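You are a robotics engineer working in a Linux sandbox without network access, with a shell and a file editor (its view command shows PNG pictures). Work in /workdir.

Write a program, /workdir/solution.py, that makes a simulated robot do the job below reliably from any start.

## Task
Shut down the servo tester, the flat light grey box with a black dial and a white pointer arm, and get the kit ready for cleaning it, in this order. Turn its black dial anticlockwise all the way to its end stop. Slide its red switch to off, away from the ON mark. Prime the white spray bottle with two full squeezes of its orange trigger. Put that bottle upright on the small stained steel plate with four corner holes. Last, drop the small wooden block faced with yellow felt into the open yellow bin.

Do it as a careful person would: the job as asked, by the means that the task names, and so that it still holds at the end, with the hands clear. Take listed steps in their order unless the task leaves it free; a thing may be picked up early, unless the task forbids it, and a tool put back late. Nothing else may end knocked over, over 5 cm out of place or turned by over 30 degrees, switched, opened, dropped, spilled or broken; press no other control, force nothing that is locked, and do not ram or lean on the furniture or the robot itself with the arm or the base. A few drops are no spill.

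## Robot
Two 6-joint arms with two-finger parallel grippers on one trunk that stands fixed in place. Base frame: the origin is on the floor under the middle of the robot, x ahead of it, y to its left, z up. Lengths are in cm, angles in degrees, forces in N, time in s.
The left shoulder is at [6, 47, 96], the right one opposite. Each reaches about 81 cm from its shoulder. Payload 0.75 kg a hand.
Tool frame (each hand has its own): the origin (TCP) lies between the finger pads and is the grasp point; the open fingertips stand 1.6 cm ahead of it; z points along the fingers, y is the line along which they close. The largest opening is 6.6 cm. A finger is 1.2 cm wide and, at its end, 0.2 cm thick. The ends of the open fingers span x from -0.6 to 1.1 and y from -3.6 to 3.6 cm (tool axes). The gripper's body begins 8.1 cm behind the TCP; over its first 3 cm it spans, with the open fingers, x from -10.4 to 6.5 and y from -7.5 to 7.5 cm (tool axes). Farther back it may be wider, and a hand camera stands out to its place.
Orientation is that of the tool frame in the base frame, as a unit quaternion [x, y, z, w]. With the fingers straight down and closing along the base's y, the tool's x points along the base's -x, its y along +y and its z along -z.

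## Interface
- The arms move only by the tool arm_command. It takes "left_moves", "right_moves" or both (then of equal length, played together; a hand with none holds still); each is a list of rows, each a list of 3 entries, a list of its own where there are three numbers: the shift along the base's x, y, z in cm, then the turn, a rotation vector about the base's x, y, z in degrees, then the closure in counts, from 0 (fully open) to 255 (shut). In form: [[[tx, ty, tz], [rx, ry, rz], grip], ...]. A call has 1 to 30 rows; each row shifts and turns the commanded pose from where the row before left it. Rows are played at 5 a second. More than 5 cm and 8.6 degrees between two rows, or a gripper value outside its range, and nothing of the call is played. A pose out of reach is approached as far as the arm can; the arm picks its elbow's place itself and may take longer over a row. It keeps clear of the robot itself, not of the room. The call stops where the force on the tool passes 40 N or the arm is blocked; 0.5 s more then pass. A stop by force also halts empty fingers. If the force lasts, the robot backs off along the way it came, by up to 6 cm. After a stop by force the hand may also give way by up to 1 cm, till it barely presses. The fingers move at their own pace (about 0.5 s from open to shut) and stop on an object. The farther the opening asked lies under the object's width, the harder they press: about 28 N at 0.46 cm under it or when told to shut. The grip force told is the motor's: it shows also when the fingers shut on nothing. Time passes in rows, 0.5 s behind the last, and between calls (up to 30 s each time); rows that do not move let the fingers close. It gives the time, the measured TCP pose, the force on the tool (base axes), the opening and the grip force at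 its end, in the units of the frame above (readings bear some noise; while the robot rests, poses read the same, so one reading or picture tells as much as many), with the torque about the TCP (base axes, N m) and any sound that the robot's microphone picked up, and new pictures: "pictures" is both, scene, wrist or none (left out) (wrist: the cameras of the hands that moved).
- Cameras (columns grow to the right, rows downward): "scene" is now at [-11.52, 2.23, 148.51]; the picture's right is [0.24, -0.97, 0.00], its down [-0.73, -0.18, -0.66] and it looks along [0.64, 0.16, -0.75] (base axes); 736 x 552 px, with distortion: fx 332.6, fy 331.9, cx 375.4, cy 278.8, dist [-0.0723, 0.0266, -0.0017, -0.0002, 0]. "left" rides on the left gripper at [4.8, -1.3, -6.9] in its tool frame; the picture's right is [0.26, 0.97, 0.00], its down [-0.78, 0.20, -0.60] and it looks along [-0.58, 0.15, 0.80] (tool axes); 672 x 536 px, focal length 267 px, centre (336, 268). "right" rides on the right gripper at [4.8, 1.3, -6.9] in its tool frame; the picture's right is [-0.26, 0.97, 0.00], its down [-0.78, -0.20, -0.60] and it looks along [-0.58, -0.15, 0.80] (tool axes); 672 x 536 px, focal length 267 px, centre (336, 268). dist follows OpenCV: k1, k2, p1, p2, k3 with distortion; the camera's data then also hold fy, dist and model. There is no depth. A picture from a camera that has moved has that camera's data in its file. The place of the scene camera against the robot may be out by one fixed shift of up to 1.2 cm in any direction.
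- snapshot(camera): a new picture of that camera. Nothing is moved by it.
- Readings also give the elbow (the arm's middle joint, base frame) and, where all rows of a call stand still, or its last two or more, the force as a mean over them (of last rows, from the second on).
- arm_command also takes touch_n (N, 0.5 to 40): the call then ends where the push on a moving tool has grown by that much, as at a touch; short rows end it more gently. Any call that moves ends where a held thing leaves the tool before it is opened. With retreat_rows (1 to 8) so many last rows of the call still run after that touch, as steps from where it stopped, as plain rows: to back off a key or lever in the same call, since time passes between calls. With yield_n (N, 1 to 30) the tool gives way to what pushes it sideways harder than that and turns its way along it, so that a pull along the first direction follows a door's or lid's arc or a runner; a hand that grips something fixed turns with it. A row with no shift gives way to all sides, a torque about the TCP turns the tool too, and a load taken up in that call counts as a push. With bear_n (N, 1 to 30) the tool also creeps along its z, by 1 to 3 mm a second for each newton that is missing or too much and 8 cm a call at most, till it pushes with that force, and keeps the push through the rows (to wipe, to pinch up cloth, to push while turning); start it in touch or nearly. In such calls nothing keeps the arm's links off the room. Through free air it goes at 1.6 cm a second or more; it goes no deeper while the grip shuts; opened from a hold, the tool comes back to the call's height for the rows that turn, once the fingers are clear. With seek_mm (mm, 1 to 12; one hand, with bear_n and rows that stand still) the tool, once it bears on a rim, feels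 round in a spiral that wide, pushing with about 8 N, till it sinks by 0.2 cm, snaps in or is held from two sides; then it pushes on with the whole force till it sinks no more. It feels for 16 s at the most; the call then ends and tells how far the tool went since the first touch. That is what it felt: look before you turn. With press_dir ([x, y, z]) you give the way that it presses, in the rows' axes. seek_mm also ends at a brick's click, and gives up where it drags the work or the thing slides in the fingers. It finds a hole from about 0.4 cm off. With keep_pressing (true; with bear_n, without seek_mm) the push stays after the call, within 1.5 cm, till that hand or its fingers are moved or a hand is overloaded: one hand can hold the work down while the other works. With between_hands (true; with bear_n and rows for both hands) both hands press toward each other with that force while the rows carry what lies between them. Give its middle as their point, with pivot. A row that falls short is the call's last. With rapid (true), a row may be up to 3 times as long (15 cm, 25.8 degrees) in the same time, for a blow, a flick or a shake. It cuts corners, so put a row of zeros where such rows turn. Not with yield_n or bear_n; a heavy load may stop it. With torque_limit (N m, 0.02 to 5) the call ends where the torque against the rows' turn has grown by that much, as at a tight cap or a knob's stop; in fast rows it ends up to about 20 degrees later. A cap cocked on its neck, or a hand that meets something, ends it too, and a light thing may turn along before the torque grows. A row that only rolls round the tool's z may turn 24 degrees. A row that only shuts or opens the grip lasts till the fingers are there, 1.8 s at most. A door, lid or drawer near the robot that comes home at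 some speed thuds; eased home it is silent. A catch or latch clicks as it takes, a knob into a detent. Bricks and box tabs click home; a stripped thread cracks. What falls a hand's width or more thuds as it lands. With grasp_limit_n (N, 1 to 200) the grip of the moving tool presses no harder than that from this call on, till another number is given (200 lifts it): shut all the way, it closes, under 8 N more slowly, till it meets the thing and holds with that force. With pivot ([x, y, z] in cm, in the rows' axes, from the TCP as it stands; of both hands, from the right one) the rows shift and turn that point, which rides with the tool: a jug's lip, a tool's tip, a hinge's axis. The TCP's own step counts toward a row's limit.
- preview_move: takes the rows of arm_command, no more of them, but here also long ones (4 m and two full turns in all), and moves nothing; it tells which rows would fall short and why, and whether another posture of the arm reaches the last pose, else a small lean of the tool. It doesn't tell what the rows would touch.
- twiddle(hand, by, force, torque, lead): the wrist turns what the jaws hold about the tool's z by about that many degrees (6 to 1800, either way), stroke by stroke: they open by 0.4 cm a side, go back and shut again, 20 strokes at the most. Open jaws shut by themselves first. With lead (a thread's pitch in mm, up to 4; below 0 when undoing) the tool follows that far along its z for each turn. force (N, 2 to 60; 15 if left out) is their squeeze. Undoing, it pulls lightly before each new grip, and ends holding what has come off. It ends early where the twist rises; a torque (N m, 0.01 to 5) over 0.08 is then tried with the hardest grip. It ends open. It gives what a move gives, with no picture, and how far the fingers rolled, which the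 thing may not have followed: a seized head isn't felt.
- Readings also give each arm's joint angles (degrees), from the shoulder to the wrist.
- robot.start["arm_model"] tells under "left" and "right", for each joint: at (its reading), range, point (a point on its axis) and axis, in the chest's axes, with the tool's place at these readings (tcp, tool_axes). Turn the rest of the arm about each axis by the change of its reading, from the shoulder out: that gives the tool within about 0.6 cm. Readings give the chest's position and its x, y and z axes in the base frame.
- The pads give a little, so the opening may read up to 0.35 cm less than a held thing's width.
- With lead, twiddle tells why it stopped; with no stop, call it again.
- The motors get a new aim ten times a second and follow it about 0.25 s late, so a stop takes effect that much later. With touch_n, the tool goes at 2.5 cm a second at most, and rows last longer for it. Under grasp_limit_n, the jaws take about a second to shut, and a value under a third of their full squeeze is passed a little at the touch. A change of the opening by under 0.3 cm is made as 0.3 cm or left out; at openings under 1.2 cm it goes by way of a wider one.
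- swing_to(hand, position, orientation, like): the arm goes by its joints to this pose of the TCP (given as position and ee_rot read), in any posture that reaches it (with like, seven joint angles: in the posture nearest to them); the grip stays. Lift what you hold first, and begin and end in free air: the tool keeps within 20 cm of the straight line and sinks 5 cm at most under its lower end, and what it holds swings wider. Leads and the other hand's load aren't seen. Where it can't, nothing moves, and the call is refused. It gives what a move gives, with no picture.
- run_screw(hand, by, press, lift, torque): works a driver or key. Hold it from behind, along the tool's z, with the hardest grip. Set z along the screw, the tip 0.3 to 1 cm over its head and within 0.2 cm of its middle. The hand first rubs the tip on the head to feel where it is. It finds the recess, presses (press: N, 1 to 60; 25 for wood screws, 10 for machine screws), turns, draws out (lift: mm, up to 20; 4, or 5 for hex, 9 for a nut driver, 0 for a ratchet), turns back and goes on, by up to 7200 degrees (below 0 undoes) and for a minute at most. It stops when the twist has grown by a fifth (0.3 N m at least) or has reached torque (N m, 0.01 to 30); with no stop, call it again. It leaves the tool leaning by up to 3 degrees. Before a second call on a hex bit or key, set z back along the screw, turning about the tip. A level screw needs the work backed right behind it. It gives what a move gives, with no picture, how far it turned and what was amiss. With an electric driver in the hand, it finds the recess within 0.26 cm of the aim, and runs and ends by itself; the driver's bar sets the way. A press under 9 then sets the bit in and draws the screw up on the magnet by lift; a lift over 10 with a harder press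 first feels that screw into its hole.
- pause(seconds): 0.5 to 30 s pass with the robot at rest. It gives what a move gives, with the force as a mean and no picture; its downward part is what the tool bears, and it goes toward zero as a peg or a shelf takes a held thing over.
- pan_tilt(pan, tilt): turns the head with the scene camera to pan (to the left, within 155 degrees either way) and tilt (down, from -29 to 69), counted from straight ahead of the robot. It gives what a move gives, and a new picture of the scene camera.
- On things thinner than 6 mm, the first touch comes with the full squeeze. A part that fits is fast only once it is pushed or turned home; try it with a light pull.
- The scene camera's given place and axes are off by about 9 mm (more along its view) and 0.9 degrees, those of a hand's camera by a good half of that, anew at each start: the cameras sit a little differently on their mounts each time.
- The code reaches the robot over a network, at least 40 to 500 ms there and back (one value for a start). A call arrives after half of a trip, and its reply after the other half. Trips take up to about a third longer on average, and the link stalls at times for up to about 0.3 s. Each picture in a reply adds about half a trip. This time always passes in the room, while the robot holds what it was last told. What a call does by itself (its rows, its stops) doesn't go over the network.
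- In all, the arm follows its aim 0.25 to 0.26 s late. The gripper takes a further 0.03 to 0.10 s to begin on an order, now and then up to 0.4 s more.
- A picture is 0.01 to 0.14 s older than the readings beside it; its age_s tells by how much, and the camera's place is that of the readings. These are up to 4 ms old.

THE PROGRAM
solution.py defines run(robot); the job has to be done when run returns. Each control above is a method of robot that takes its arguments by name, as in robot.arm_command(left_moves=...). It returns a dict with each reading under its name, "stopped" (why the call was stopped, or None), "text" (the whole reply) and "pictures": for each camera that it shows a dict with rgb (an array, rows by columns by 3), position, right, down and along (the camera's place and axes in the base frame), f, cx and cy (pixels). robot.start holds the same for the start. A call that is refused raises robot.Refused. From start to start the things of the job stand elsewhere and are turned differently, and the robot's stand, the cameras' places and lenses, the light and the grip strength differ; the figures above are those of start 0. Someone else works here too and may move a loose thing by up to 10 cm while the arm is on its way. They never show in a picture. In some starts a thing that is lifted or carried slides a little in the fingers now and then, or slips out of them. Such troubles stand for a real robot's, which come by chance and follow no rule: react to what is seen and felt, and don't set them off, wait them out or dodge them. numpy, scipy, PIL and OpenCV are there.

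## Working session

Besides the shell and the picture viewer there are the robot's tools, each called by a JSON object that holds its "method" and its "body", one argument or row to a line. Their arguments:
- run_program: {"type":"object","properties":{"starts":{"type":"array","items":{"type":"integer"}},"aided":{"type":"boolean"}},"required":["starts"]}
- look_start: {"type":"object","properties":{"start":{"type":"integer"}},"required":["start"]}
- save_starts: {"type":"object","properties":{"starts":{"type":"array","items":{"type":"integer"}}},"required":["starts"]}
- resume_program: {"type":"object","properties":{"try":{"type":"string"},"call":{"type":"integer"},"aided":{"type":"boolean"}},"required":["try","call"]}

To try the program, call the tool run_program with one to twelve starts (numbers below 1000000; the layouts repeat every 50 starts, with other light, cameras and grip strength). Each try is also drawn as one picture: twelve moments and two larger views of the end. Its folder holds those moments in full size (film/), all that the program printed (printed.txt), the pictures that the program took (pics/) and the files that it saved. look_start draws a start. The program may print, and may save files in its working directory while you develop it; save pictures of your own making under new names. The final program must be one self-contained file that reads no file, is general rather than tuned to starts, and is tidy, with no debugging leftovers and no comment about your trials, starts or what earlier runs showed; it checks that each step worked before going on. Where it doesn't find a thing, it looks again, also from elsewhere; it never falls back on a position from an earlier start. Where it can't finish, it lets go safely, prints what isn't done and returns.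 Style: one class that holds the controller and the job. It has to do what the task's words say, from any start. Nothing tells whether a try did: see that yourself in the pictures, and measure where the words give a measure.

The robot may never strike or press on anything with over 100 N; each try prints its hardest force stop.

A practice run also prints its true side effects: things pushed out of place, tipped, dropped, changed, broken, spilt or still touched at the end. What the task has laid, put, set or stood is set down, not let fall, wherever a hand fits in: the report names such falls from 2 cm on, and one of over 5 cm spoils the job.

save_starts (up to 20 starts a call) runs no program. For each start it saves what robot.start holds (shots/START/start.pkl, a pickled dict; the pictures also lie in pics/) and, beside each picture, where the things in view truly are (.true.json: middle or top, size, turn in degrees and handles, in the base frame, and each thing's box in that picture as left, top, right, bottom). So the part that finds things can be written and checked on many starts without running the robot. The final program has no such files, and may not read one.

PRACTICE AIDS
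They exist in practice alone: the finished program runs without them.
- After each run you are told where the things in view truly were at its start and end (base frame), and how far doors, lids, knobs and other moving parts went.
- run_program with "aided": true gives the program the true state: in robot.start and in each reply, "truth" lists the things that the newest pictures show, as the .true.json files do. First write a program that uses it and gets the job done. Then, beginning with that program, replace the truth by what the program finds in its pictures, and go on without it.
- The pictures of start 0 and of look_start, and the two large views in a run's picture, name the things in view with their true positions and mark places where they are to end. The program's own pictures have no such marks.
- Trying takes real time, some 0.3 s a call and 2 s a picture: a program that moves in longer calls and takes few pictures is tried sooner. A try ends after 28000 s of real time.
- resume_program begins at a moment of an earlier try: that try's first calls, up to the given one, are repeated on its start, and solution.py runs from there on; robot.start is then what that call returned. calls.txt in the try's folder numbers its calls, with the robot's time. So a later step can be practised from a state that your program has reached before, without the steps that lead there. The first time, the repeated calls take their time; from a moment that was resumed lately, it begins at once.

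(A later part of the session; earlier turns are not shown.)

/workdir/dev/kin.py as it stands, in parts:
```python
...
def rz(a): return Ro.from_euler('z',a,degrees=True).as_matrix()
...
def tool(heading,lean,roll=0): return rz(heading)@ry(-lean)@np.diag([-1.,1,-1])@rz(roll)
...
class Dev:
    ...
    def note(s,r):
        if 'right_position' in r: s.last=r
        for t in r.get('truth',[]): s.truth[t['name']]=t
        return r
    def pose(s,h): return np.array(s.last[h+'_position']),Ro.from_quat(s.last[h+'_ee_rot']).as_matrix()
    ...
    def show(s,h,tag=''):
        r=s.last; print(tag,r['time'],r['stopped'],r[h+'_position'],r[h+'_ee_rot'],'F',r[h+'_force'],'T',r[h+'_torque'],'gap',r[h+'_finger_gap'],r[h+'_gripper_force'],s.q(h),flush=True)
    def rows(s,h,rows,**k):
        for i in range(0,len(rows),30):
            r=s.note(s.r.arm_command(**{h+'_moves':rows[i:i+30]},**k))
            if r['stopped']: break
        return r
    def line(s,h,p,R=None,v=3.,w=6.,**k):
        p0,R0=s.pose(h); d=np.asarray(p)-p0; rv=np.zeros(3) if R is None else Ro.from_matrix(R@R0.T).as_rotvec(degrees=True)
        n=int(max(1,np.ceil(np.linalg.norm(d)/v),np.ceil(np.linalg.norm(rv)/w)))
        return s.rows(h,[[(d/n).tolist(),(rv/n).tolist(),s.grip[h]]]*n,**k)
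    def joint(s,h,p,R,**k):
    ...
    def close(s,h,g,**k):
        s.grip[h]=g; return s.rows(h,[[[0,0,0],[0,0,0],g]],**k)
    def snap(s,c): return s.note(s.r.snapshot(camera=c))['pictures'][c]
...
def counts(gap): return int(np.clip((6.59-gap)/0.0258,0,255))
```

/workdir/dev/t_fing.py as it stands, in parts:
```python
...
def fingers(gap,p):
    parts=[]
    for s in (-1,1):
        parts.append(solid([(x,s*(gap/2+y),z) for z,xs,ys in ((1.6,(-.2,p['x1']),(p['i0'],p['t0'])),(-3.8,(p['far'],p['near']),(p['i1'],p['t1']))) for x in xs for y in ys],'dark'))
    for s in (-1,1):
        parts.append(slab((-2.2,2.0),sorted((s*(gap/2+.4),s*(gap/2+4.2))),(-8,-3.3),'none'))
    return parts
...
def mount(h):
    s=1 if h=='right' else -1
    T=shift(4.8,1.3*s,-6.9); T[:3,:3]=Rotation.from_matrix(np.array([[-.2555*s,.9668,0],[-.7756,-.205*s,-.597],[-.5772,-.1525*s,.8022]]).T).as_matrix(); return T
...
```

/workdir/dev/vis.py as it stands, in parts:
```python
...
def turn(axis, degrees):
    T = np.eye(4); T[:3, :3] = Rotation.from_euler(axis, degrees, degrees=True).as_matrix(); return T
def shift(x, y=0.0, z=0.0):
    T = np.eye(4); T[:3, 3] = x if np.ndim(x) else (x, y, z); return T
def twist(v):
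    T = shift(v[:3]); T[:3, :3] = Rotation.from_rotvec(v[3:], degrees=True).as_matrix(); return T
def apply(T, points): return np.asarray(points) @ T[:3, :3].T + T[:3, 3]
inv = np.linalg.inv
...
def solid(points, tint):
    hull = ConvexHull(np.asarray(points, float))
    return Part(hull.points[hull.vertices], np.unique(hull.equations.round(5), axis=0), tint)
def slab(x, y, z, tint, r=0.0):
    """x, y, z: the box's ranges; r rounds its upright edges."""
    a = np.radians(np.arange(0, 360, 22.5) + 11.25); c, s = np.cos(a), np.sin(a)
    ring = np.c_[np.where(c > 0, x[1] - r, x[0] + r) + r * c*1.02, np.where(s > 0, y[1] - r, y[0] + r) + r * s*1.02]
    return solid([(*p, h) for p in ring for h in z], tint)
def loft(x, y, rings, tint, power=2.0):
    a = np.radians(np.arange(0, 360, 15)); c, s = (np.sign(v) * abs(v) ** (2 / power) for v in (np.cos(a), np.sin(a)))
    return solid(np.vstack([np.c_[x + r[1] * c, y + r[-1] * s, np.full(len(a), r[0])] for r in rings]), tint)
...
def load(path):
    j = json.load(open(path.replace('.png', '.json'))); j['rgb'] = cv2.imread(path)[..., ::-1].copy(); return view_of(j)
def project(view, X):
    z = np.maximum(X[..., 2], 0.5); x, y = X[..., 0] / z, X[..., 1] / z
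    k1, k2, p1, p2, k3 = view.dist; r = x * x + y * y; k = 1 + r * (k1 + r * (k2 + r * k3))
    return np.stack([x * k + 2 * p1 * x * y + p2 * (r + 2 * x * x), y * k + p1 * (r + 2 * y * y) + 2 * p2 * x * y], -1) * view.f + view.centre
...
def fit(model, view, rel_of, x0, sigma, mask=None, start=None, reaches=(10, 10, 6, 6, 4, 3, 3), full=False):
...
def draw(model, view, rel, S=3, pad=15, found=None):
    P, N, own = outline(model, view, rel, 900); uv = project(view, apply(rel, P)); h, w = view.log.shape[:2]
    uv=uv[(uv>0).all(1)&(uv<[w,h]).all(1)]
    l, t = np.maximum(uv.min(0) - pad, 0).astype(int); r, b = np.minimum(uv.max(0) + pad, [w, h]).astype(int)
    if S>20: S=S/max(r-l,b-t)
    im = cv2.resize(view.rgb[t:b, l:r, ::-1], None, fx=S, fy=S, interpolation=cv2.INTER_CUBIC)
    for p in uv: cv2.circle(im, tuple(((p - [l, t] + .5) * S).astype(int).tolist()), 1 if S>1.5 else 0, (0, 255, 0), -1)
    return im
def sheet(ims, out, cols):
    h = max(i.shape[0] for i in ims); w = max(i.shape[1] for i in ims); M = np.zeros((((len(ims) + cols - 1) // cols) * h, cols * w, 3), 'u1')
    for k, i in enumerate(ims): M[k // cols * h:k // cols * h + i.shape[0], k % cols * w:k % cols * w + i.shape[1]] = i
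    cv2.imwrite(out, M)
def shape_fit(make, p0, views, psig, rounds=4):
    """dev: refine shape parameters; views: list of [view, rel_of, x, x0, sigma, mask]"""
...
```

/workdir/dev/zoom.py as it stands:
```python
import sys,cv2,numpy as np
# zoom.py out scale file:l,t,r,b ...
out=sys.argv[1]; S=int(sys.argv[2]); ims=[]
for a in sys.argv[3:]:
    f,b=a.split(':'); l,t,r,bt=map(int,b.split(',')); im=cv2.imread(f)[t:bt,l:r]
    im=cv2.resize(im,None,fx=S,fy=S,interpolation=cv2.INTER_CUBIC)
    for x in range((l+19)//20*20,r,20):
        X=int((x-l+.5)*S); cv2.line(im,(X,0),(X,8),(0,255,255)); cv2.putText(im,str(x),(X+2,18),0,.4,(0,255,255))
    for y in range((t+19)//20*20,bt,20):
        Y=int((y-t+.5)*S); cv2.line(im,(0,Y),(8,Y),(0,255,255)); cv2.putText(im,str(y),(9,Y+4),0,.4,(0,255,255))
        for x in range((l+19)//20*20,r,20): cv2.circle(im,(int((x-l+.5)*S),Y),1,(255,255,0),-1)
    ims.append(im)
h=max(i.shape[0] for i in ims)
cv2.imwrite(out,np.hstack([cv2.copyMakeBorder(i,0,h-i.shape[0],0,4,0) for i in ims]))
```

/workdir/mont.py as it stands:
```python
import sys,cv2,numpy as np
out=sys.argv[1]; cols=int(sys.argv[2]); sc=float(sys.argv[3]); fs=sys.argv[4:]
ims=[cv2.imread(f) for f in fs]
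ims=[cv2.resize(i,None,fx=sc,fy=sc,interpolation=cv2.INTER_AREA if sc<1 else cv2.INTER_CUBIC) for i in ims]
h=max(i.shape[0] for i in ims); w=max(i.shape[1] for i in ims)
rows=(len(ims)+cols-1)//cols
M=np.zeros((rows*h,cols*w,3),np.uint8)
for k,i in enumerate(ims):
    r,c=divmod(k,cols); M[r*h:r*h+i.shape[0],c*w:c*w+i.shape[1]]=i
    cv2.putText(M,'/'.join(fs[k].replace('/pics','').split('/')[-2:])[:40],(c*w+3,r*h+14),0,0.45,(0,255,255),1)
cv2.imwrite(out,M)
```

View /workdir/m.png

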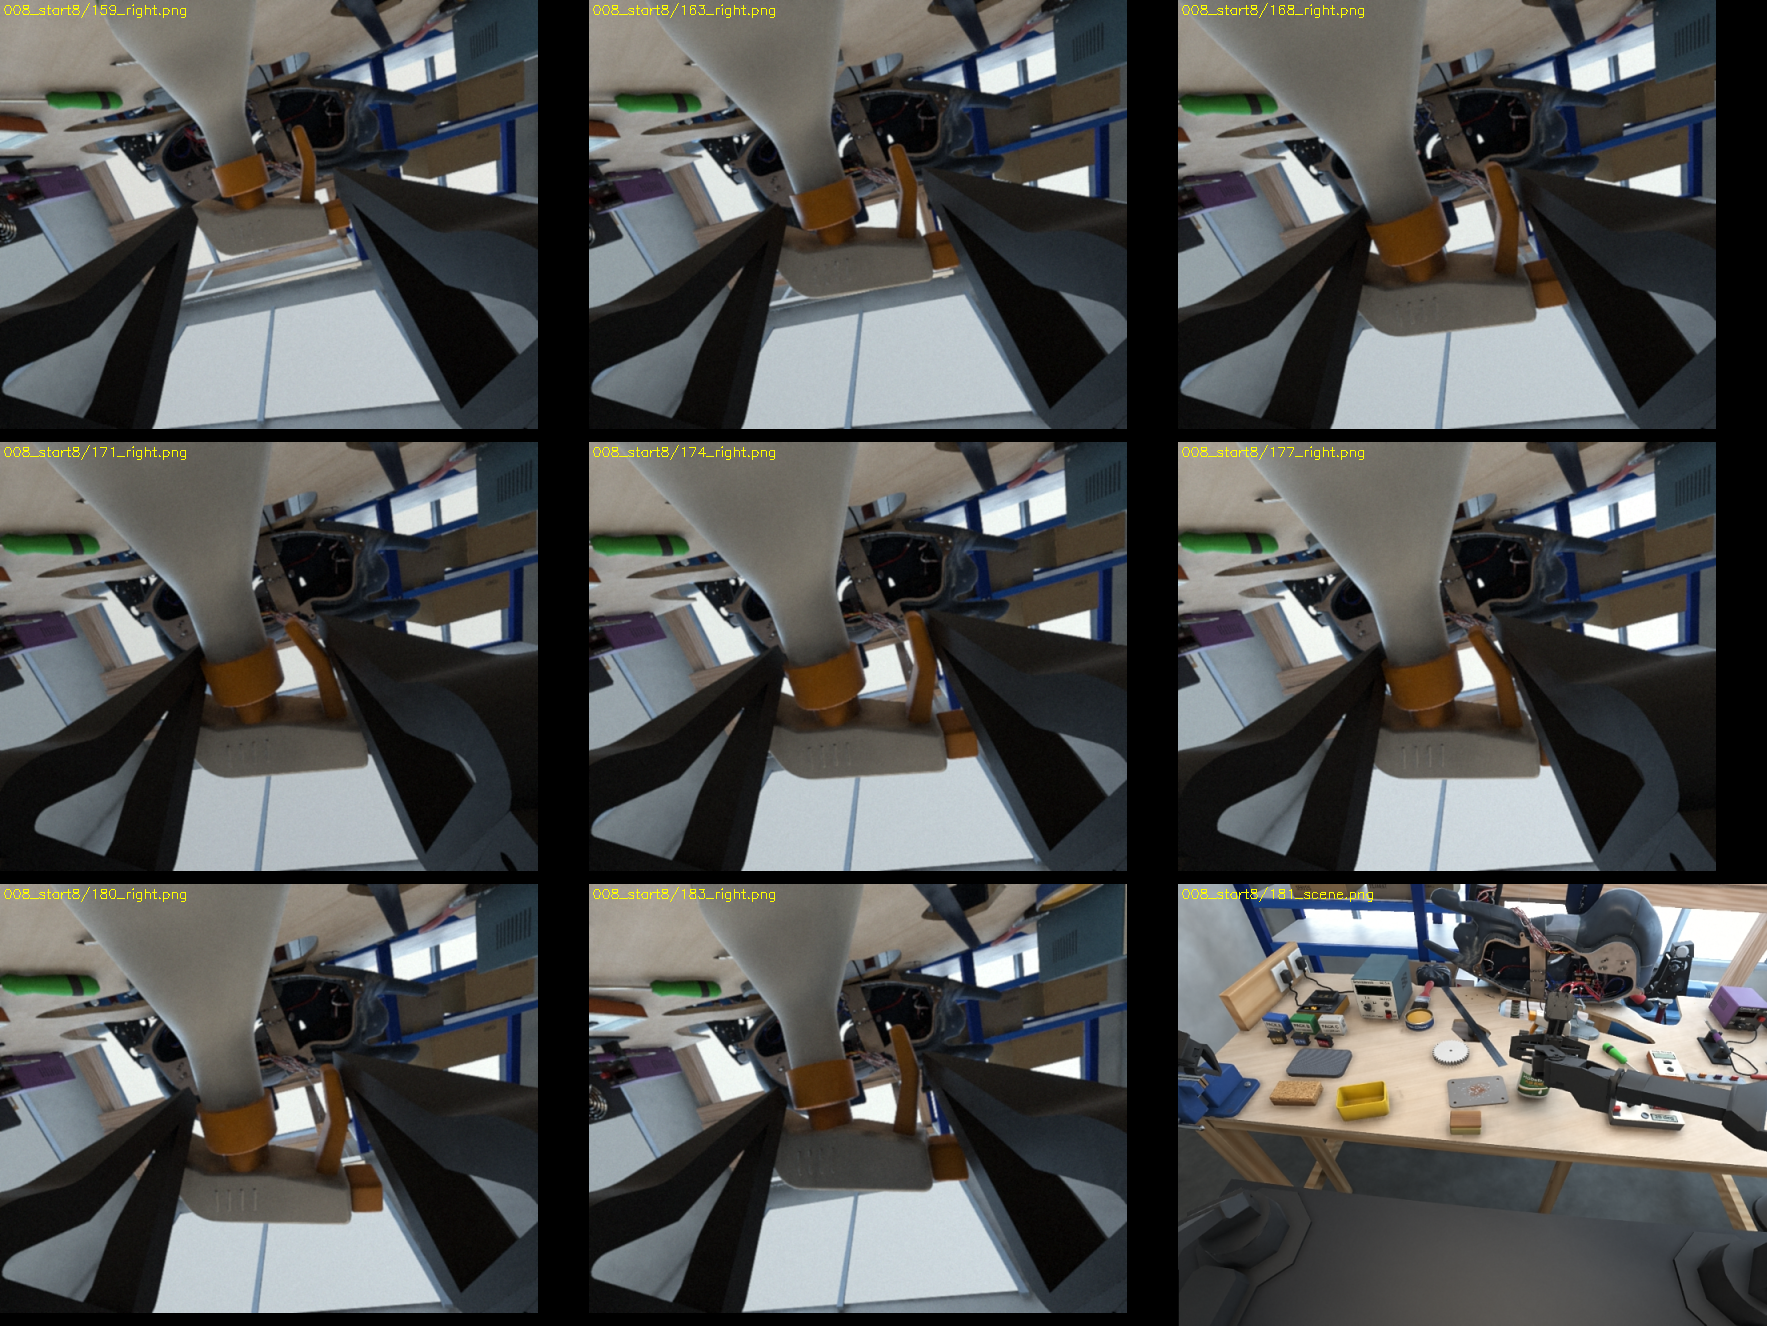

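View /workdir/m2.png

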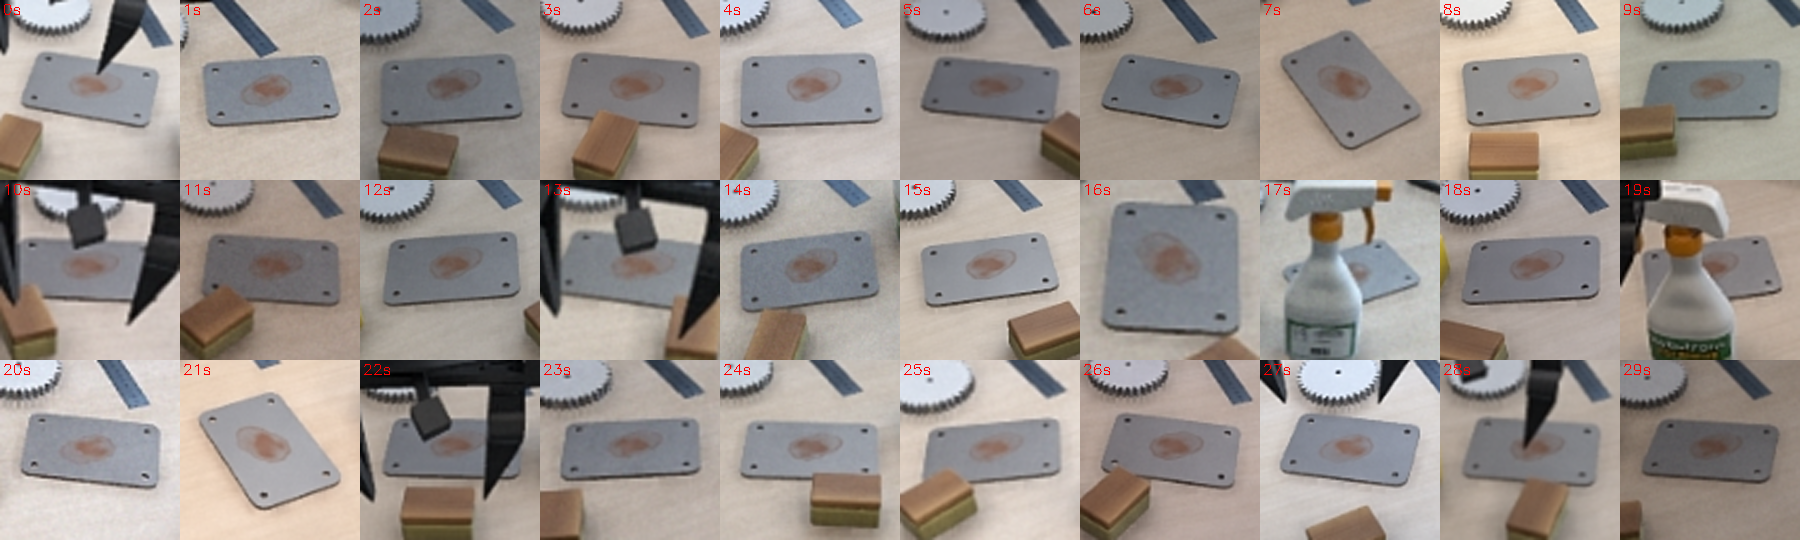

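View /workdir/m3.png

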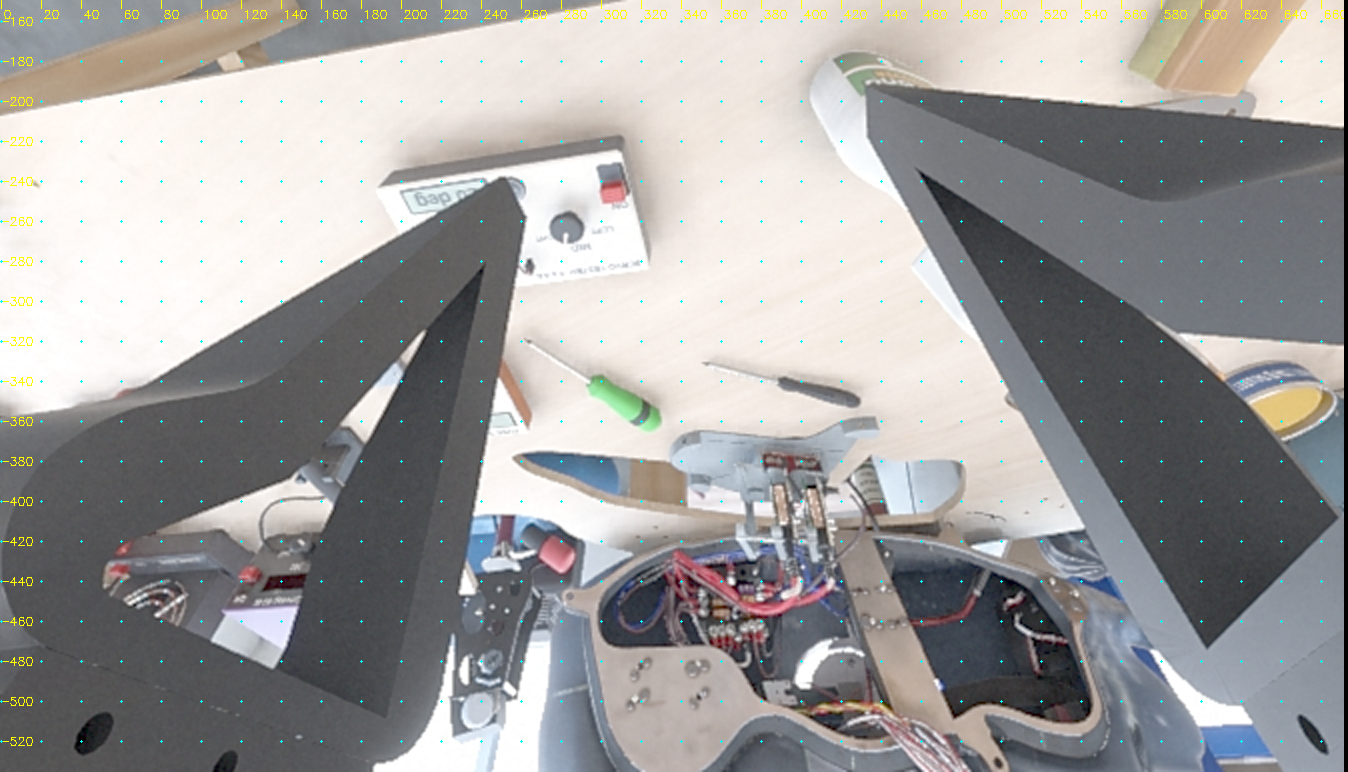

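```bash
cd /workdir; cat > solution.py <<'EOF'
import sys,pickle; sys.path.insert(0,'/workdir/dev')
from kin import *
def run(robot):
    D=Dev(robot); h='left'
    D.swing('right',[25,-55,112],tool(0,30)); D.swing(h,[25,50,112],tool(0,30)); D.snap('scene')
    T={k:(np.array(D.truth[k]['centre']),D.truth[k]['yaw']) for k in ('felt block','parts bin','steel plate','flux remover bottle')}
    for k in ('parts bin','felt block'):
        c=T[k][0]
        for hd,ln,d in ((-20,10,14),(-60,0,10),(20,0,10),(-30,30,8),(-90,0,7)):
            R=tool(hd,ln); D.swing(h,c-d*R[:,2]+[0,0,2],R); D.snap(h); print(k,hd,ln,d)
    c,y=T['felt block']; hd=(y+45+90)%180-90-45; R=tool(hd,0)
    D.swing(h,c+[0,0,7],R); D.settle(h,c+[0,0,5],R); D.snap(h); D.settle(h,c+[0,0,1.5],R); D.snap(h)
    D.close(h,255,grasp_limit_n=20); D.show(h,'block'); D.snap(h); D.line(h,c+[0,0,10],R); D.show(h,'lifted'); D.snap(h); D.tell('lifted','felt block')
    c,y=T['parts bin']; hd=(y+45+90)%180-90-45; R=tool(hd,0)
    D.joint(h,c+[0,0,12],R); D.snap(h); D.settle(h,c+[0,0,8],R); D.snap(h); D.settle(h,c+[0,0,3.5],R); D.snap(h); D.show(h,'in bin'); D.tell('in','felt block','parts bin')
    D.close(h,counts(5.4)); print(D.last['text'][-50:]); D.snap(h); D.line(h,c+[0,0,12],R); D.snap(h); D.tell('out','felt block','parts bin')
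    D.close(h,0); D.swing(h,[25,50,112],tool(0,30)); D.snap('scene')
    h='right'; c,y=T['flux remover bottle']; n=rz(y+180)[:,0]; axis=np.array([*c[:2],90])-0.8*n
    R=tool(45,80); p=axis+[0,0,14.8]
    D.swing(h,p-10*R[:,2]+[0,0,1],R); D.settle(h,p-6*R[:,2],R); D.snap(h); D.settle(h,p,R); D.snap(h)
    D.close(h,255,grasp_limit_n=200); D.show(h,'neck'); D.snap(h); D.tell('neck','flux remover bottle')
    D.line(h,p+[0,0,3]); D.show(h,'lift'); D.snap(h); D.tell('lift','flux remover bottle')
    D.note(robot.pause(seconds=3)); D.tell('wait','flux remover bottle')
    c=T['steel plate'][0]; p=np.array([*c[:2],90+14.8+2.5]); D.settle(h,p,R); D.snap(h); D.show(h,'over'); D.tell('over','flux remover bottle')
    for i in range(8):
        D.rows(h,[[[0,0,-.5],[0,0,0],255]]); D.show(h,'down'); D.tell('down','flux remover bottle')
    D.close(h,0); D.tell('open','flux remover bottle'); D.line(h,D.pose(h)[0]-8*R[:,2]); D.snap(h); D.tell('out','flux remover bottle','steel plate')
EOF
```

```text
(no output)
```

{"method": "run_program", "body": {
  "starts": [8],
  "aided": true
}}

```text
start 8: the program ran to its end; ended at 76 s after 94 calls; force stops 0; side effects: none; picture: runs/009_start8/film.png
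truly, at the start (base frame, cm): servo dial middle [42.4, -31.1, 94.3], turned to 80.0 degrees (shut 0.0, open 120.0); servo tester switch middle [40.6, -27.6, 93.8], slid to 1.0 (shut 0.0, open 1.0); flux remover bottle trigger middle [47.3, -6.0, 108.0], turned to -0.0 degrees (shut 0.0, open 20.0); flux remover bottle middle [47.3, -9.1, 101.2], turned -90.0 degrees; steel plate middle [46.1, 5.9, 90.2], turned -77.0 degrees; felt block middle [34.0, 7.3, 91.8], turned -83.0 degrees; parts bin middle [37.2, 32.4, 92.6], turned -72.0 degrees; sanding block middle [39.0, 51.0, 91.5], turned -85.0 degrees; sweep key middle [39.5, -34.2, 93.4], slid to -0.0 (shut 0.0, open 0.2); vice jaw middle [31.1, 72.0, 97.0], slid to 0.0 (shut 0.0, open 8.0); servo tester middle [43.0, -35.0, 92.7], turned -90.0 degrees; servo horn middle [43.6, -39.8, 95.8], turned to 20.1 degrees (shut -70.0, open 70.0); vice screw bar middle [23.6, 72.0, 94.6], turned to 0.0 degrees (shut 0.0, open 200.0); printed panel middle [52.0, 51.0, 90.6], turned -87.0 degrees; servo middle [60.6, 53.0, 92.0], turned -96.0 degrees; servo middle [60.6, 60.5, 92.0], turned -88.0 degrees
truly, at the end (base frame, cm): servo dial middle [42.4, -31.1, 94.3], turned to 80.0 degrees (shut 0.0, open 120.0); servo tester switch middle [40.6, -27.6, 93.8], slid to 1.0 (shut 0.0, open 1.0); flux remover bottle trigger middle [46.3, -1.8, 108.6], turned to -0.0 degrees (shut 0.0, open 20.0); flux remover bottle middle [46.1, -4.3, 101.5], turned -90.0 degrees; steel plate middle [46.1, 5.9, 90.2], turned -77.0 degrees; felt block middle [37.3, 32.3, 92.2], turned -73.0 degrees; parts bin middle [37.2, 32.4, 92.6], turned -72.0 degrees; sanding block middle [39.0, 51.0, 91.5], turned -85.0 degrees; vice jaw middle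 [31.1, 72.0, 97.0], slid to 0.0 (shut 0.0, open 8.0); sweep key middle [39.5, -34.2, 93.4], slid to -0.0 (shut 0.0, open 0.2); vice screw bar middle [23.6, 72.0, 94.6], turned to 0.0 degrees (shut 0.0, open 200.0); servo tester middle [43.0, -35.0, 92.7], turned -90.0 degrees; screwdriver middle [65.6, -17.3, 90.6], turned -119.0 degrees; servo horn middle [43.6, -39.8, 95.8], turned to 20.0 degrees (shut -70.0, open 70.0); drive gear middle [60.5, 15.0, 90.7], turned -90.0 degrees; printed panel middle [52.0, 51.0, 90.6], turned -87.0 degrees
truly, parts that move: servo dial turns from 0 (shut) to 120 (open) degrees: 80 at the start, 80 to 80 on the way, 80 at the end; servo tester switch slides from 0 (shut) to 10 (open) mm: 10 at the start, 10 to 10 on the way, 10 at the end; flux remover bottle trigger turns from 0 (shut) to 20 (open) degrees: -0 at the start, -0 to -0 on the way, -0 at the end; sweep key slides from 0 (shut) to 2 (open) mm: -0 at the start, -0 to -0 on the way, -0 at the end; vice jaw slides from 0 (shut) to 80 (open) mm: 0 at the start, 0 to 0 on the way, 0 at the end; servo horn turns from -70 (shut) to 70 (open) degrees: 20.1 at the start, 20 to 20.1 on the way, 20 at the end; vice screw bar turns from 0 (shut) to 200 (open) degrees: 0 at the start, 0 to 0 on the way, 0 at the end; test key slides from 0 (shut) to 2 (open) mm: -0 at the start, -0 to -0 on the way, -0 at the end
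.4, -9.0, 101.3] {'yaw': -91.0, 'tilt': 1}
    wait flux remover bottle [47.4, -8.9, 101.4] {'yaw': -92.0, 'tilt': 2}
over 63.5 None [47.21, -4.27, 107.5] [-0.303, 0.707, 0.254, 0.586] F [-11.7, -14.5, -7.4] T [0.25, -0.34, 0.07] gap 2.48 28.1 [  45.7   13.1  102.   176.3   14.5 -176.3]
    over flux remover bottle [46.8, -3.7, 103.7] {'yaw': -94.0, 'tilt': 5}
down 64.8 None [47.28, -4.16, 107.34] [-0.303, 0.706, 0.255, 0.587] F [-2.5, -4.7, 1.1] T [-0.37, 0.23, 0.0] gap 2.48 28.1 [  45.7   13.4  101.9  176.3   14.9 -176.3]
    down flux remover bottle [46.9, -3.6, 103.5] {'yaw': -94.0, 'tilt': 5}
down 65.9 None [47.23, -4.0, 107.1] [-0.305, 0.704, 0.258, 0.588] F [1.7, 0.5, 3.6] T [-0.35, 0.23, -0.01] gap 2.48 27.9 [  45.7   13.8  102.1  175.    15.7 -175.2]
    down flux remover bottle [46.8, -3.5, 103.3] {'yaw': -94.0, 'tilt': 5}
down 67.0 None [47.29, -3.99, 106.65] [-0.303, 0.704, 0.259, 0.588] F [1.4, 0.5, 2.5] T [-0.33, 0.18, 0.03] gap 2.48 27.9 [  45.8   14.3  102.4  175.6   16.8 -175.5]
    down flux remover bottle [46.9, -3.4, 102.9] {'yaw': -94.0, 'tilt': 5}
down 68.0 None [47.23, -4.03, 106.15] [-0.303, 0.704, 0.259, 0.588] F [1.6, 0.2, 2.4] T [-0.37, 0.2, 0.04] gap 2.48 27.9 [  45.8   14.5  103.1  175.8   17.7 -175.7]
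    down flux remover bottle [46.8, -3.5, 102.4] {'yaw': -94.0, 'tilt': 5}
down 69.0 None [47.23, -4.03, 105.59] [-0.303, 0.704, 0.26, 0.588] F [1.4, 2.1, 3.1] T [-0.33, 0.23, -0.05] gap 2.48 28.4 [  45.8   15.   103.5  175.8   18.6 -175.8]
    down flux remover bottle [46.8, -3.4, 101.8] {'yaw': -93.0, 'tilt': 5}
down 70.1 None [47.21, -4.03, 105.48] [-0.301, 0.701, 0.261, 0.591] F [0.4, 0.4, 4.3] T [-0.37, 0.27, 0.02] gap 2.48 27.9 [  45.8   15.2  103.9  176.    19.6 -175.9]
    down flux remover bottle [46.8, -3.4, 101.7] {'yaw': -93.0, 'tilt': 5}
down 71.1 None [47.2, -4.03, 105.47] [-0.3, 0.698, 0.263, 0.595] F [1.3, -0.4, 6.5] T [-0.38, 0.3, 0.01] gap 2.48 27.9 [  45.7   15.4  104.2  176.2   20.6 -176.1]
    down flux remover bottle [46.8, -3.4, 101.7] {'yaw': -93.0, 'tilt': 4}
down 72.1 None [47.26, -4.0, 105.47] [-0.298, 0.695, 0.264, 0.598] F [2.0, -0.8, 7.3] T [-0.32, 0.27, 0.02] gap 2.48 27.8 [  45.7   15.6  104.2  176.4   21.6 -176.3]
    down flux remover bottle [46.9, -3.4, 101.7] {'yaw': -93.0, 'tilt': 5}
    open flux remover bottle [46.1, -4.3, 101.5] {'yaw': -90.0, 'tilt': 5}
    out flux remover bottle [46.1, -4.3, 101.5] {'yaw': -90.0, 'tilt': 5}
    out steel plate [46.1, 5.9, 90.2] {'yaw': -77.0, 'tilt': 0}
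```

```bash
cd /workdir; head -22 runs/009_start8/printed.txt | cut -c1-220; python mont.py m.png 5 0.52 $(ls runs/009_start8/pics/*_left.png | tail -19) $(ls runs/009_start8/pics/*_right.png | tail -3|head -1)
```

```text
parts bin -20 10 14
parts bin -60 0 10
parts bin 20 0 10
parts bin -30 30 8
parts bin -90 0 7
felt block -20 10 14
felt block -60 0 10
felt block 20 0 10
felt block -30 30 8
felt block -90 0 7
block 28.1 None [33.95, 7.36, 93.05] [0.662, 0.75, 0.0, -0.001] F [-5.9, 7.7, 0.8] T [-0.16, -0.26, 0.05] gap 4.44 16.9 [ 54.8  27.9  74.9   0.1  77.3 -28.2]
lifted 29.6 None [34.06, 7.28, 100.49] [0.662, 0.749, 0.002, -0.016] F [-7.6, 10.1, -9.4] T [-0.19, -0.23, 0.03] gap 4.44 17.5 [ 54.7  27.8  60.9   0.1  93.1 -28.3]
    lifted felt block [34.3, 7.3, 99.4] {'yaw': -84.0, 'tilt': 2}
in bin 37.2 None [37.22, 32.36, 96.06] [0.587, 0.809, -0.001, 0.0] F [1.8, -1.3, 6.5] T [0.28, 0.31, 0.01] gap 4.44 17.5 [ 2.510e+01  4.000e-01  1.089e+02  1.000e-01  7.070e+01 -4.690e+01]
    in felt block [37.3, 32.2, 94.5] {'yaw': -73.0, 'tilt': 3}
    in parts bin [37.2, 32.4, 92.6] {'yaw': -72.0, 'tilt': 0}
0.0], [0.0, 0.0, 1.0]]
head pan, tilt: [6.5, 47.4]
    out felt block [37.3, 32.3, 92.2] {'yaw': -73.0, 'tilt': 0}
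    out parts bin [37.2, 32.4, 92.6] {'yaw': -72.0, 'tilt': 0}
neck 55.1 None [47.36, -9.8, 104.73] [-0.295, 0.707, 0.246, 0.593] F [-4.3, -6.6, 0.7] T [0.07, -0.29, 0.11] gap 2.69 28.1 [  40.2    9.6  113.5  167.4   23.4 -169.5]
    neck flux remover bottle [47.3, -9.1, 101.2] {'yaw': -91.0, 'tilt': 0}
```

View /workdir/m.png

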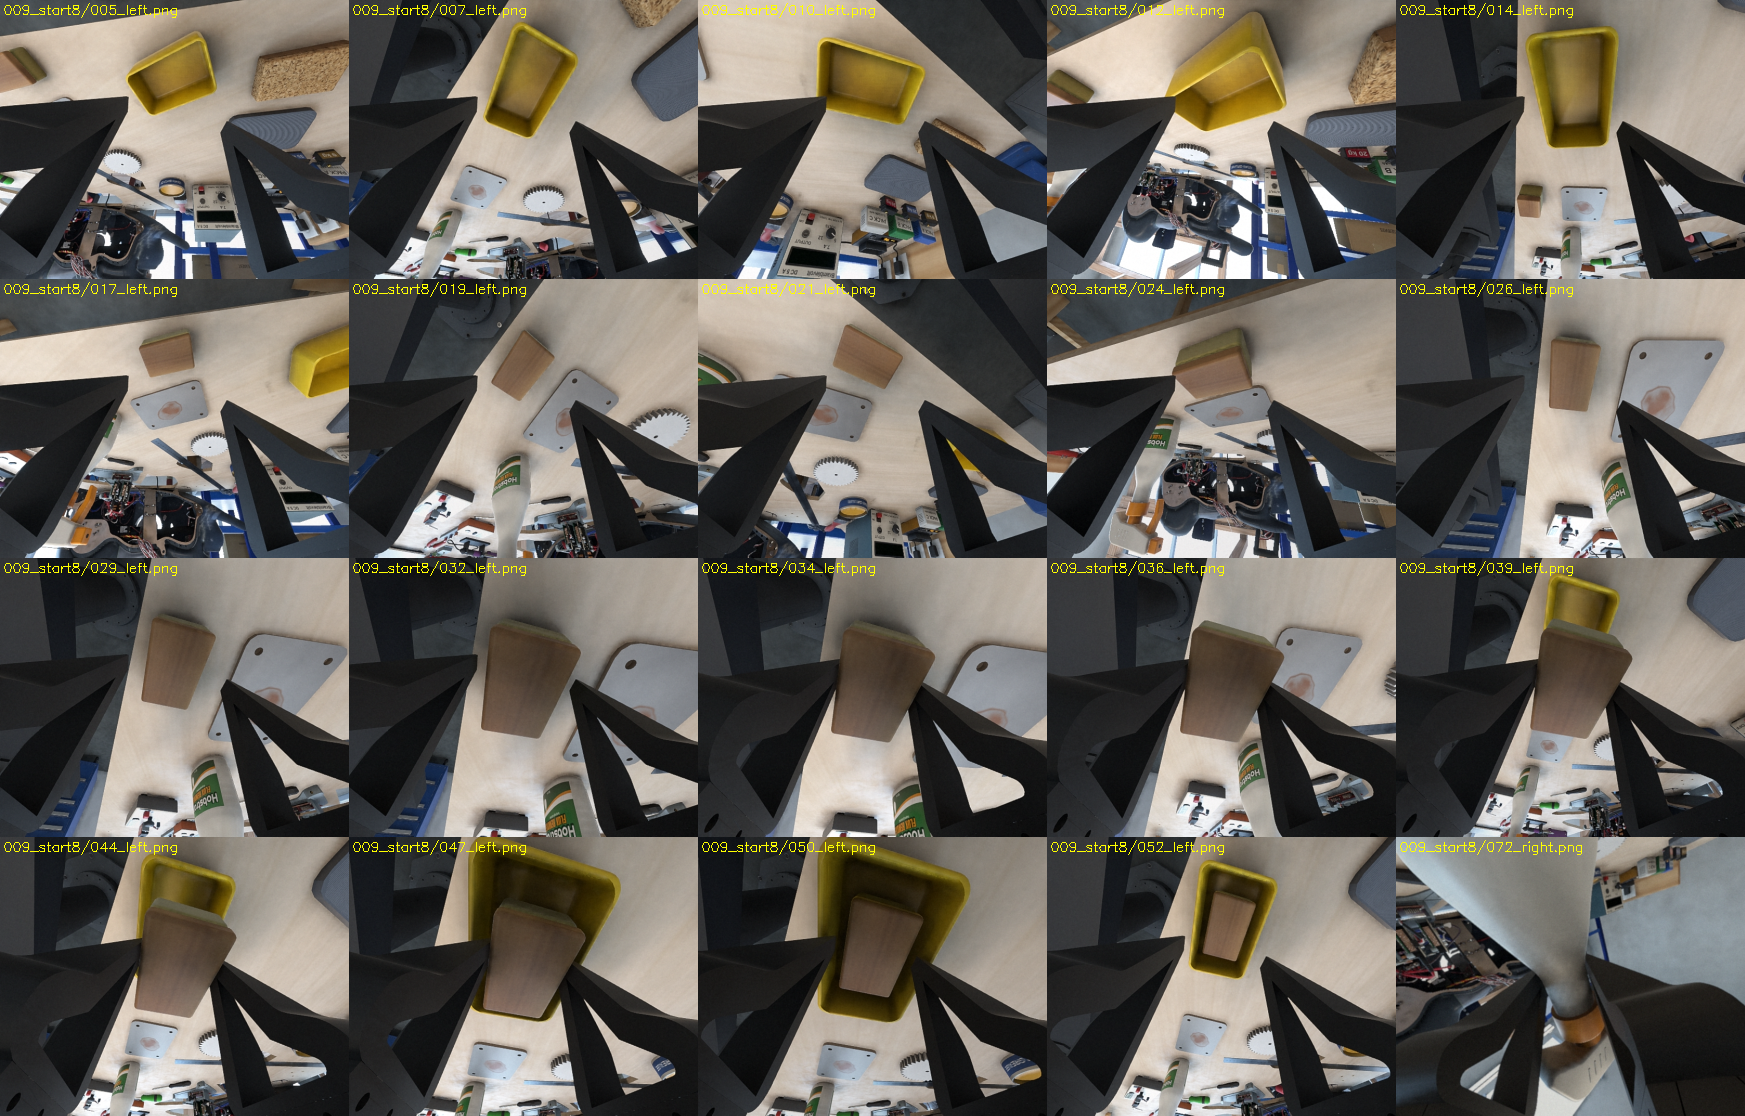

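```bash
cd /workdir; python dev/zoom.py m.png 2.6 runs/009_start8/pics/024_left.png:220,60,430,290 runs/009_start8/pics/012_left.png:220,10,480,260 runs/009_start8/pics/017_left.png:240,80,430,300 2>&1 | tail -1; python -c "
import cv2;print(cv2.imread('/workdir/m.png').shape)"
```

```text
ValueError: invalid literal for int() with base 10: '2.6'
(1116, 1745, 3)
```

View /workdir/m.png

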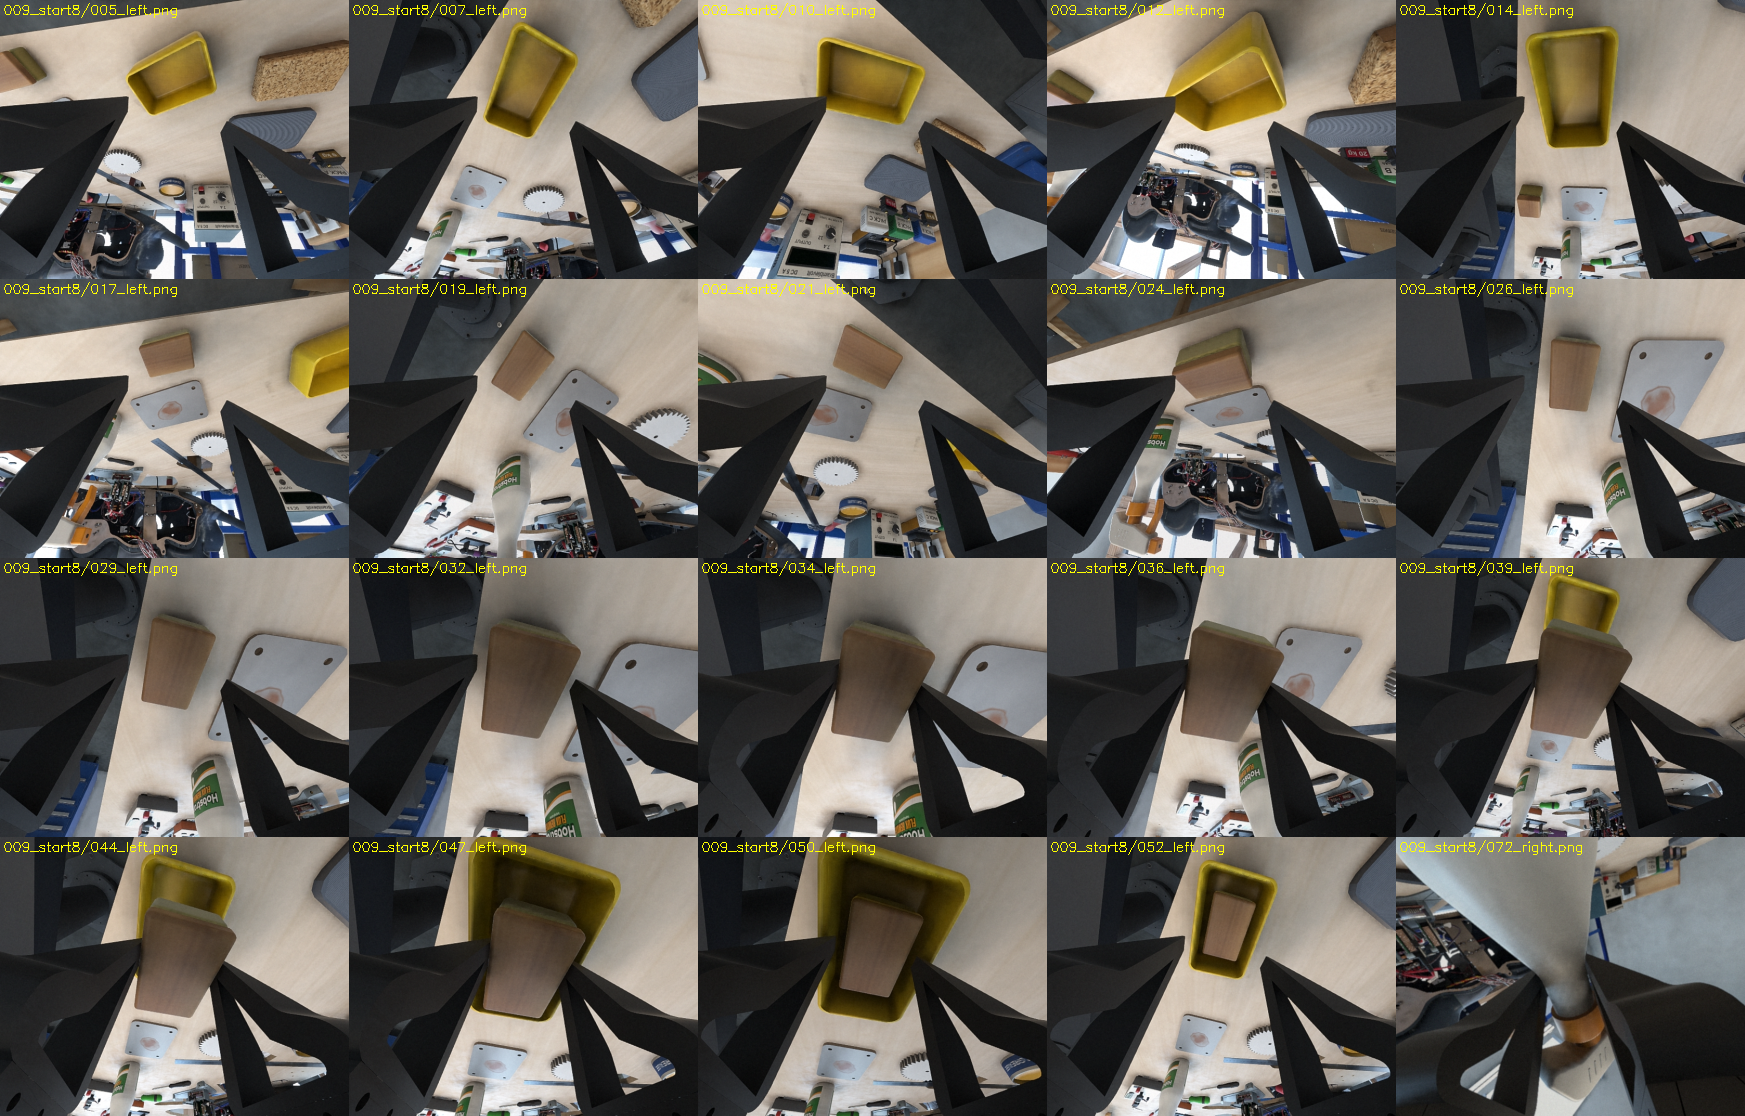

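```bash
cd /workdir; rm -f m.png; cat > dev/t_rest.py <<'EOF'
import sys; sys.path.insert(0,'/workdir/dev')
from vis import *
from t_fing import mount,fingers,p as fp
def box(rings,tint,r):
    return solid(np.vstack([slab((-a,a),(-b,b),(z,z+.01),tint,r).points for z,a,b in rings]),tint)
def block(p):
    globals().update(p)
    return [slab((-fa,fa),(-fb,fb),(0,fz),'plain',fr), box([(fz,wa,wb),(3.7-ch,wa,wb),(3.7,wa-ch,wb-ch)],'wood',wr)]
def bin_(p):
    globals().update(p)
    return [box([(0,a0,b0),(5.2,a1,b1)],'yellow',r)]
def plate(p):
    globals().update(p)
    return [slab((-a,a),(-b,b),(0,.5),'plain',r)]+[loft(x*hx,y*hy,[(.3,hr),(.51,hr)],'dark') for x in (-1,1) for y in (-1,1)]
M=mount('left'); v=load('runs/009_start8/pics/010_left.png')
best=max((fit(fingers(6.6,fp),v,lambda x:inv(M@twist(x)),np.zeros(6),[.4]*6,start=np.r_[np.random.randn(3)*.4,0,0,0],reaches=(25,15,15,10,10,6,4,3,3)) for k in range(12)),key=lambda r:r[1]); xm=best[0]; print(best)
m=np.zeros((536,672),'u1')
for part in fingers(6.6,fp): cv2.fillConvexPoly(m,cv2.convexHull(project(v,apply(inv(M@twist(xm)),part.points)).astype(np.int32)),1)
m=cv2.dilate(m,np.ones((9,9)))
ims=[]
for make,p,T,ns in ((block,dict(fa=3.4,fb=2.15,fz=2.,fr=.3,wa=3.5,wb=2.25,wr=.3,ch=.15),shift(34,7.3,90)@turn('z',-83),'017 019 021 024 026 029 032'),
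      (bin_,dict(a0=5.4,b0=3.4,a1=5.6,b1=3.6,r=.8),shift(37.2,32.4,90)@turn('z',-72),'005 007 010 012 014 052'),
      (plate,dict(a=7.35,b=4.85,r=1,hx=6,hy=3.5,hr=.4),shift(46.1,5.9,90)@turn('z',-77),'017 019 021 024 026 029 047')):
  views=[]
  for n in ns.split():
    v=load(f'runs/009_start8/pics/{n}_left.png')
    rel_of=lambda x,v=v,T=T: inv(v.pose@inv(M)@twist(x)@M@twist(xm))@T
    sg=[.2,.2,.2,3,3,3]
    best=max((fit(make(p),v,rel_of,np.zeros(6),sg,m,start=np.random.randn(6)*[.2,.2,.2,2,2,2],reaches=(15,10,10,6,6,4,3,3)) for k in range(8)),key=lambda r:r[1])
    print(n,best[0].round(2),best[1:]); views.append([v,rel_of,best[0],np.zeros(6),sg,m])
  p=shape_fit(make,p,views,{k:(.03 if k in('wa','wb','a','b','a1','b1') else .4) for k in p},5)
  ims+=[draw(make(p),v[0],v[1](v[2]),380) for v in (views[0],views[3],views[4],views[5])]
sheet(ims,'m.png',4)
EOF
python dev/t_rest.py
```

```text
(array([-0.12524387,  0.2112563 ,  0.26040005, -0.28783433, -0.01360177,
        0.10761498]), np.float64(0.8954144612860027), 277)
017 [ 0.02  0.08 -0.17 -2.16  1.22  0.8 ] (np.float64(0.40353883858574047), 281)
019 [ 0.1   0.07 -0.32 -0.46  2.93  0.85] (np.float64(0.6162976962990704), 250)
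021 [-0.14  0.   -0.21 -3.44  0.9   0.93] (np.float64(0.5780280949049877), 328)
024 [ 0.04  0.11  0.03 -2.56  0.96  0.53] (np.float64(0.3121839752095508), 381)
026 [ 0.08 -0.03 -0.19  0.59  2.78  1.24] (np.float64(0.4721188861794982), 264)
029 [ 0.13 -0.05 -0.19 -0.33  3.23  1.28] (np.float64(0.43741684419469945), 267)
032 [ 0.31 -0.02 -0.21 -0.46  2.18  1.24] (np.float64(0.43910988484432617), 320)
[0.42 0.65 0.61 0.31 0.49 0.48 0.45]
[0.46 0.71 0.69 0.33 0.53 0.52 0.49]
[0.46 0.71 0.72 0.38 0.55 0.53 0.52]
[0.47 0.71 0.74 0.4  0.55 0.53 0.55]
[0.49 0.71 0.74 0.41 0.55 0.56 0.57]
{'fa': 3.43, 'fb': 2.05, 'fz': 2.23, 'fr': 0.1, 'wa': 3.47, 'wb': 2.21, 'wr': 0.35, 'ch': 0.3}
005 [ 0.08  0.09 -0.33 -0.51  1.16  1.27] (np.float64(0.5311682846019518), 343)
007 [ 0.29  0.06 -0.33  1.18  0.9   1.45] (np.float64(0.647760525621646), 413)
010 [ 0.02  0.03 -0.22 -1.83  0.97  1.54] (np.float64(0.6795314308815804), 390)
012 [ 0.11  0.01 -0.14  0.02  1.52  1.08] (np.float64(0.42605807311473853), 448)
014 [ 0.37 -0.17 -0.23  1.03 -0.51  1.52] (np.float64(0.686493436351213), 487)
052 [ 0.34 -0.03 -0.28  1.55  0.34  1.43] (np.float64(0.6670511878982796), 442)
[0.55 0.64 0.68 0.43 0.69 0.67]
[0.57 0.7  0.7  0.46 0.75 0.74]
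[0.57 0.72 0.73 0.5  0.77 0.76]
[0.57 0.72 0.74 0.5  0.76 0.76]
[0.58 0.72 0.74 0.5  0.76 0.76]
{'a0': 5.54, 'b0': 3.27, 'a1': 5.54, 'b1': 3.58, 'r': 1.08}
017 [ 0.05 -0.02  0.01 -1.72  1.1   1.11] (np.float64(0.6806656710522013), 294)
019 [ 0.02  0.03  0.03 -0.5   1.92  1.01] (np.float64(0.6660289296026197), 320)
021 [ 0.    0.02 -0.   -2.09 -0.1   0.97] (np.float64(0.7256030693704921), 215)
024 [ 0.27 -0.08  0.01 -2.02  0.65  1.  ] (np.float64(0.743193173751051), 261)
026 [0.16 0.11 0.02 0.96 1.72 1.16] (np.float64(0.6922896784660377), 330)
029 [ 0.21  0.03 -0.03  0.62  1.68  1.08] (np.float64(0.6902789275035617), 317)
047 [ 0.   -0.02  0.03  0.96  0.7   1.36] (np.float64(0.6664015674177515), 235)
[0.68 0.66 0.73 0.75 0.69 0.69 0.66]
[0.72 0.72 0.77 0.77 0.74 0.74 0.67]
[0.73 0.72 0.78 0.79 0.75 0.76 0.68]
[0.73 0.73 0.78 0.79 0.75 0.77 0.68]
[0.73 0.73 0.77 0.79 0.75 0.77 0.67]
{'a': 7.37, 'b': 4.85, 'r': 1.26, 'hx': 5.93, 'hy': 3.59, 'hr': 0.29}
```

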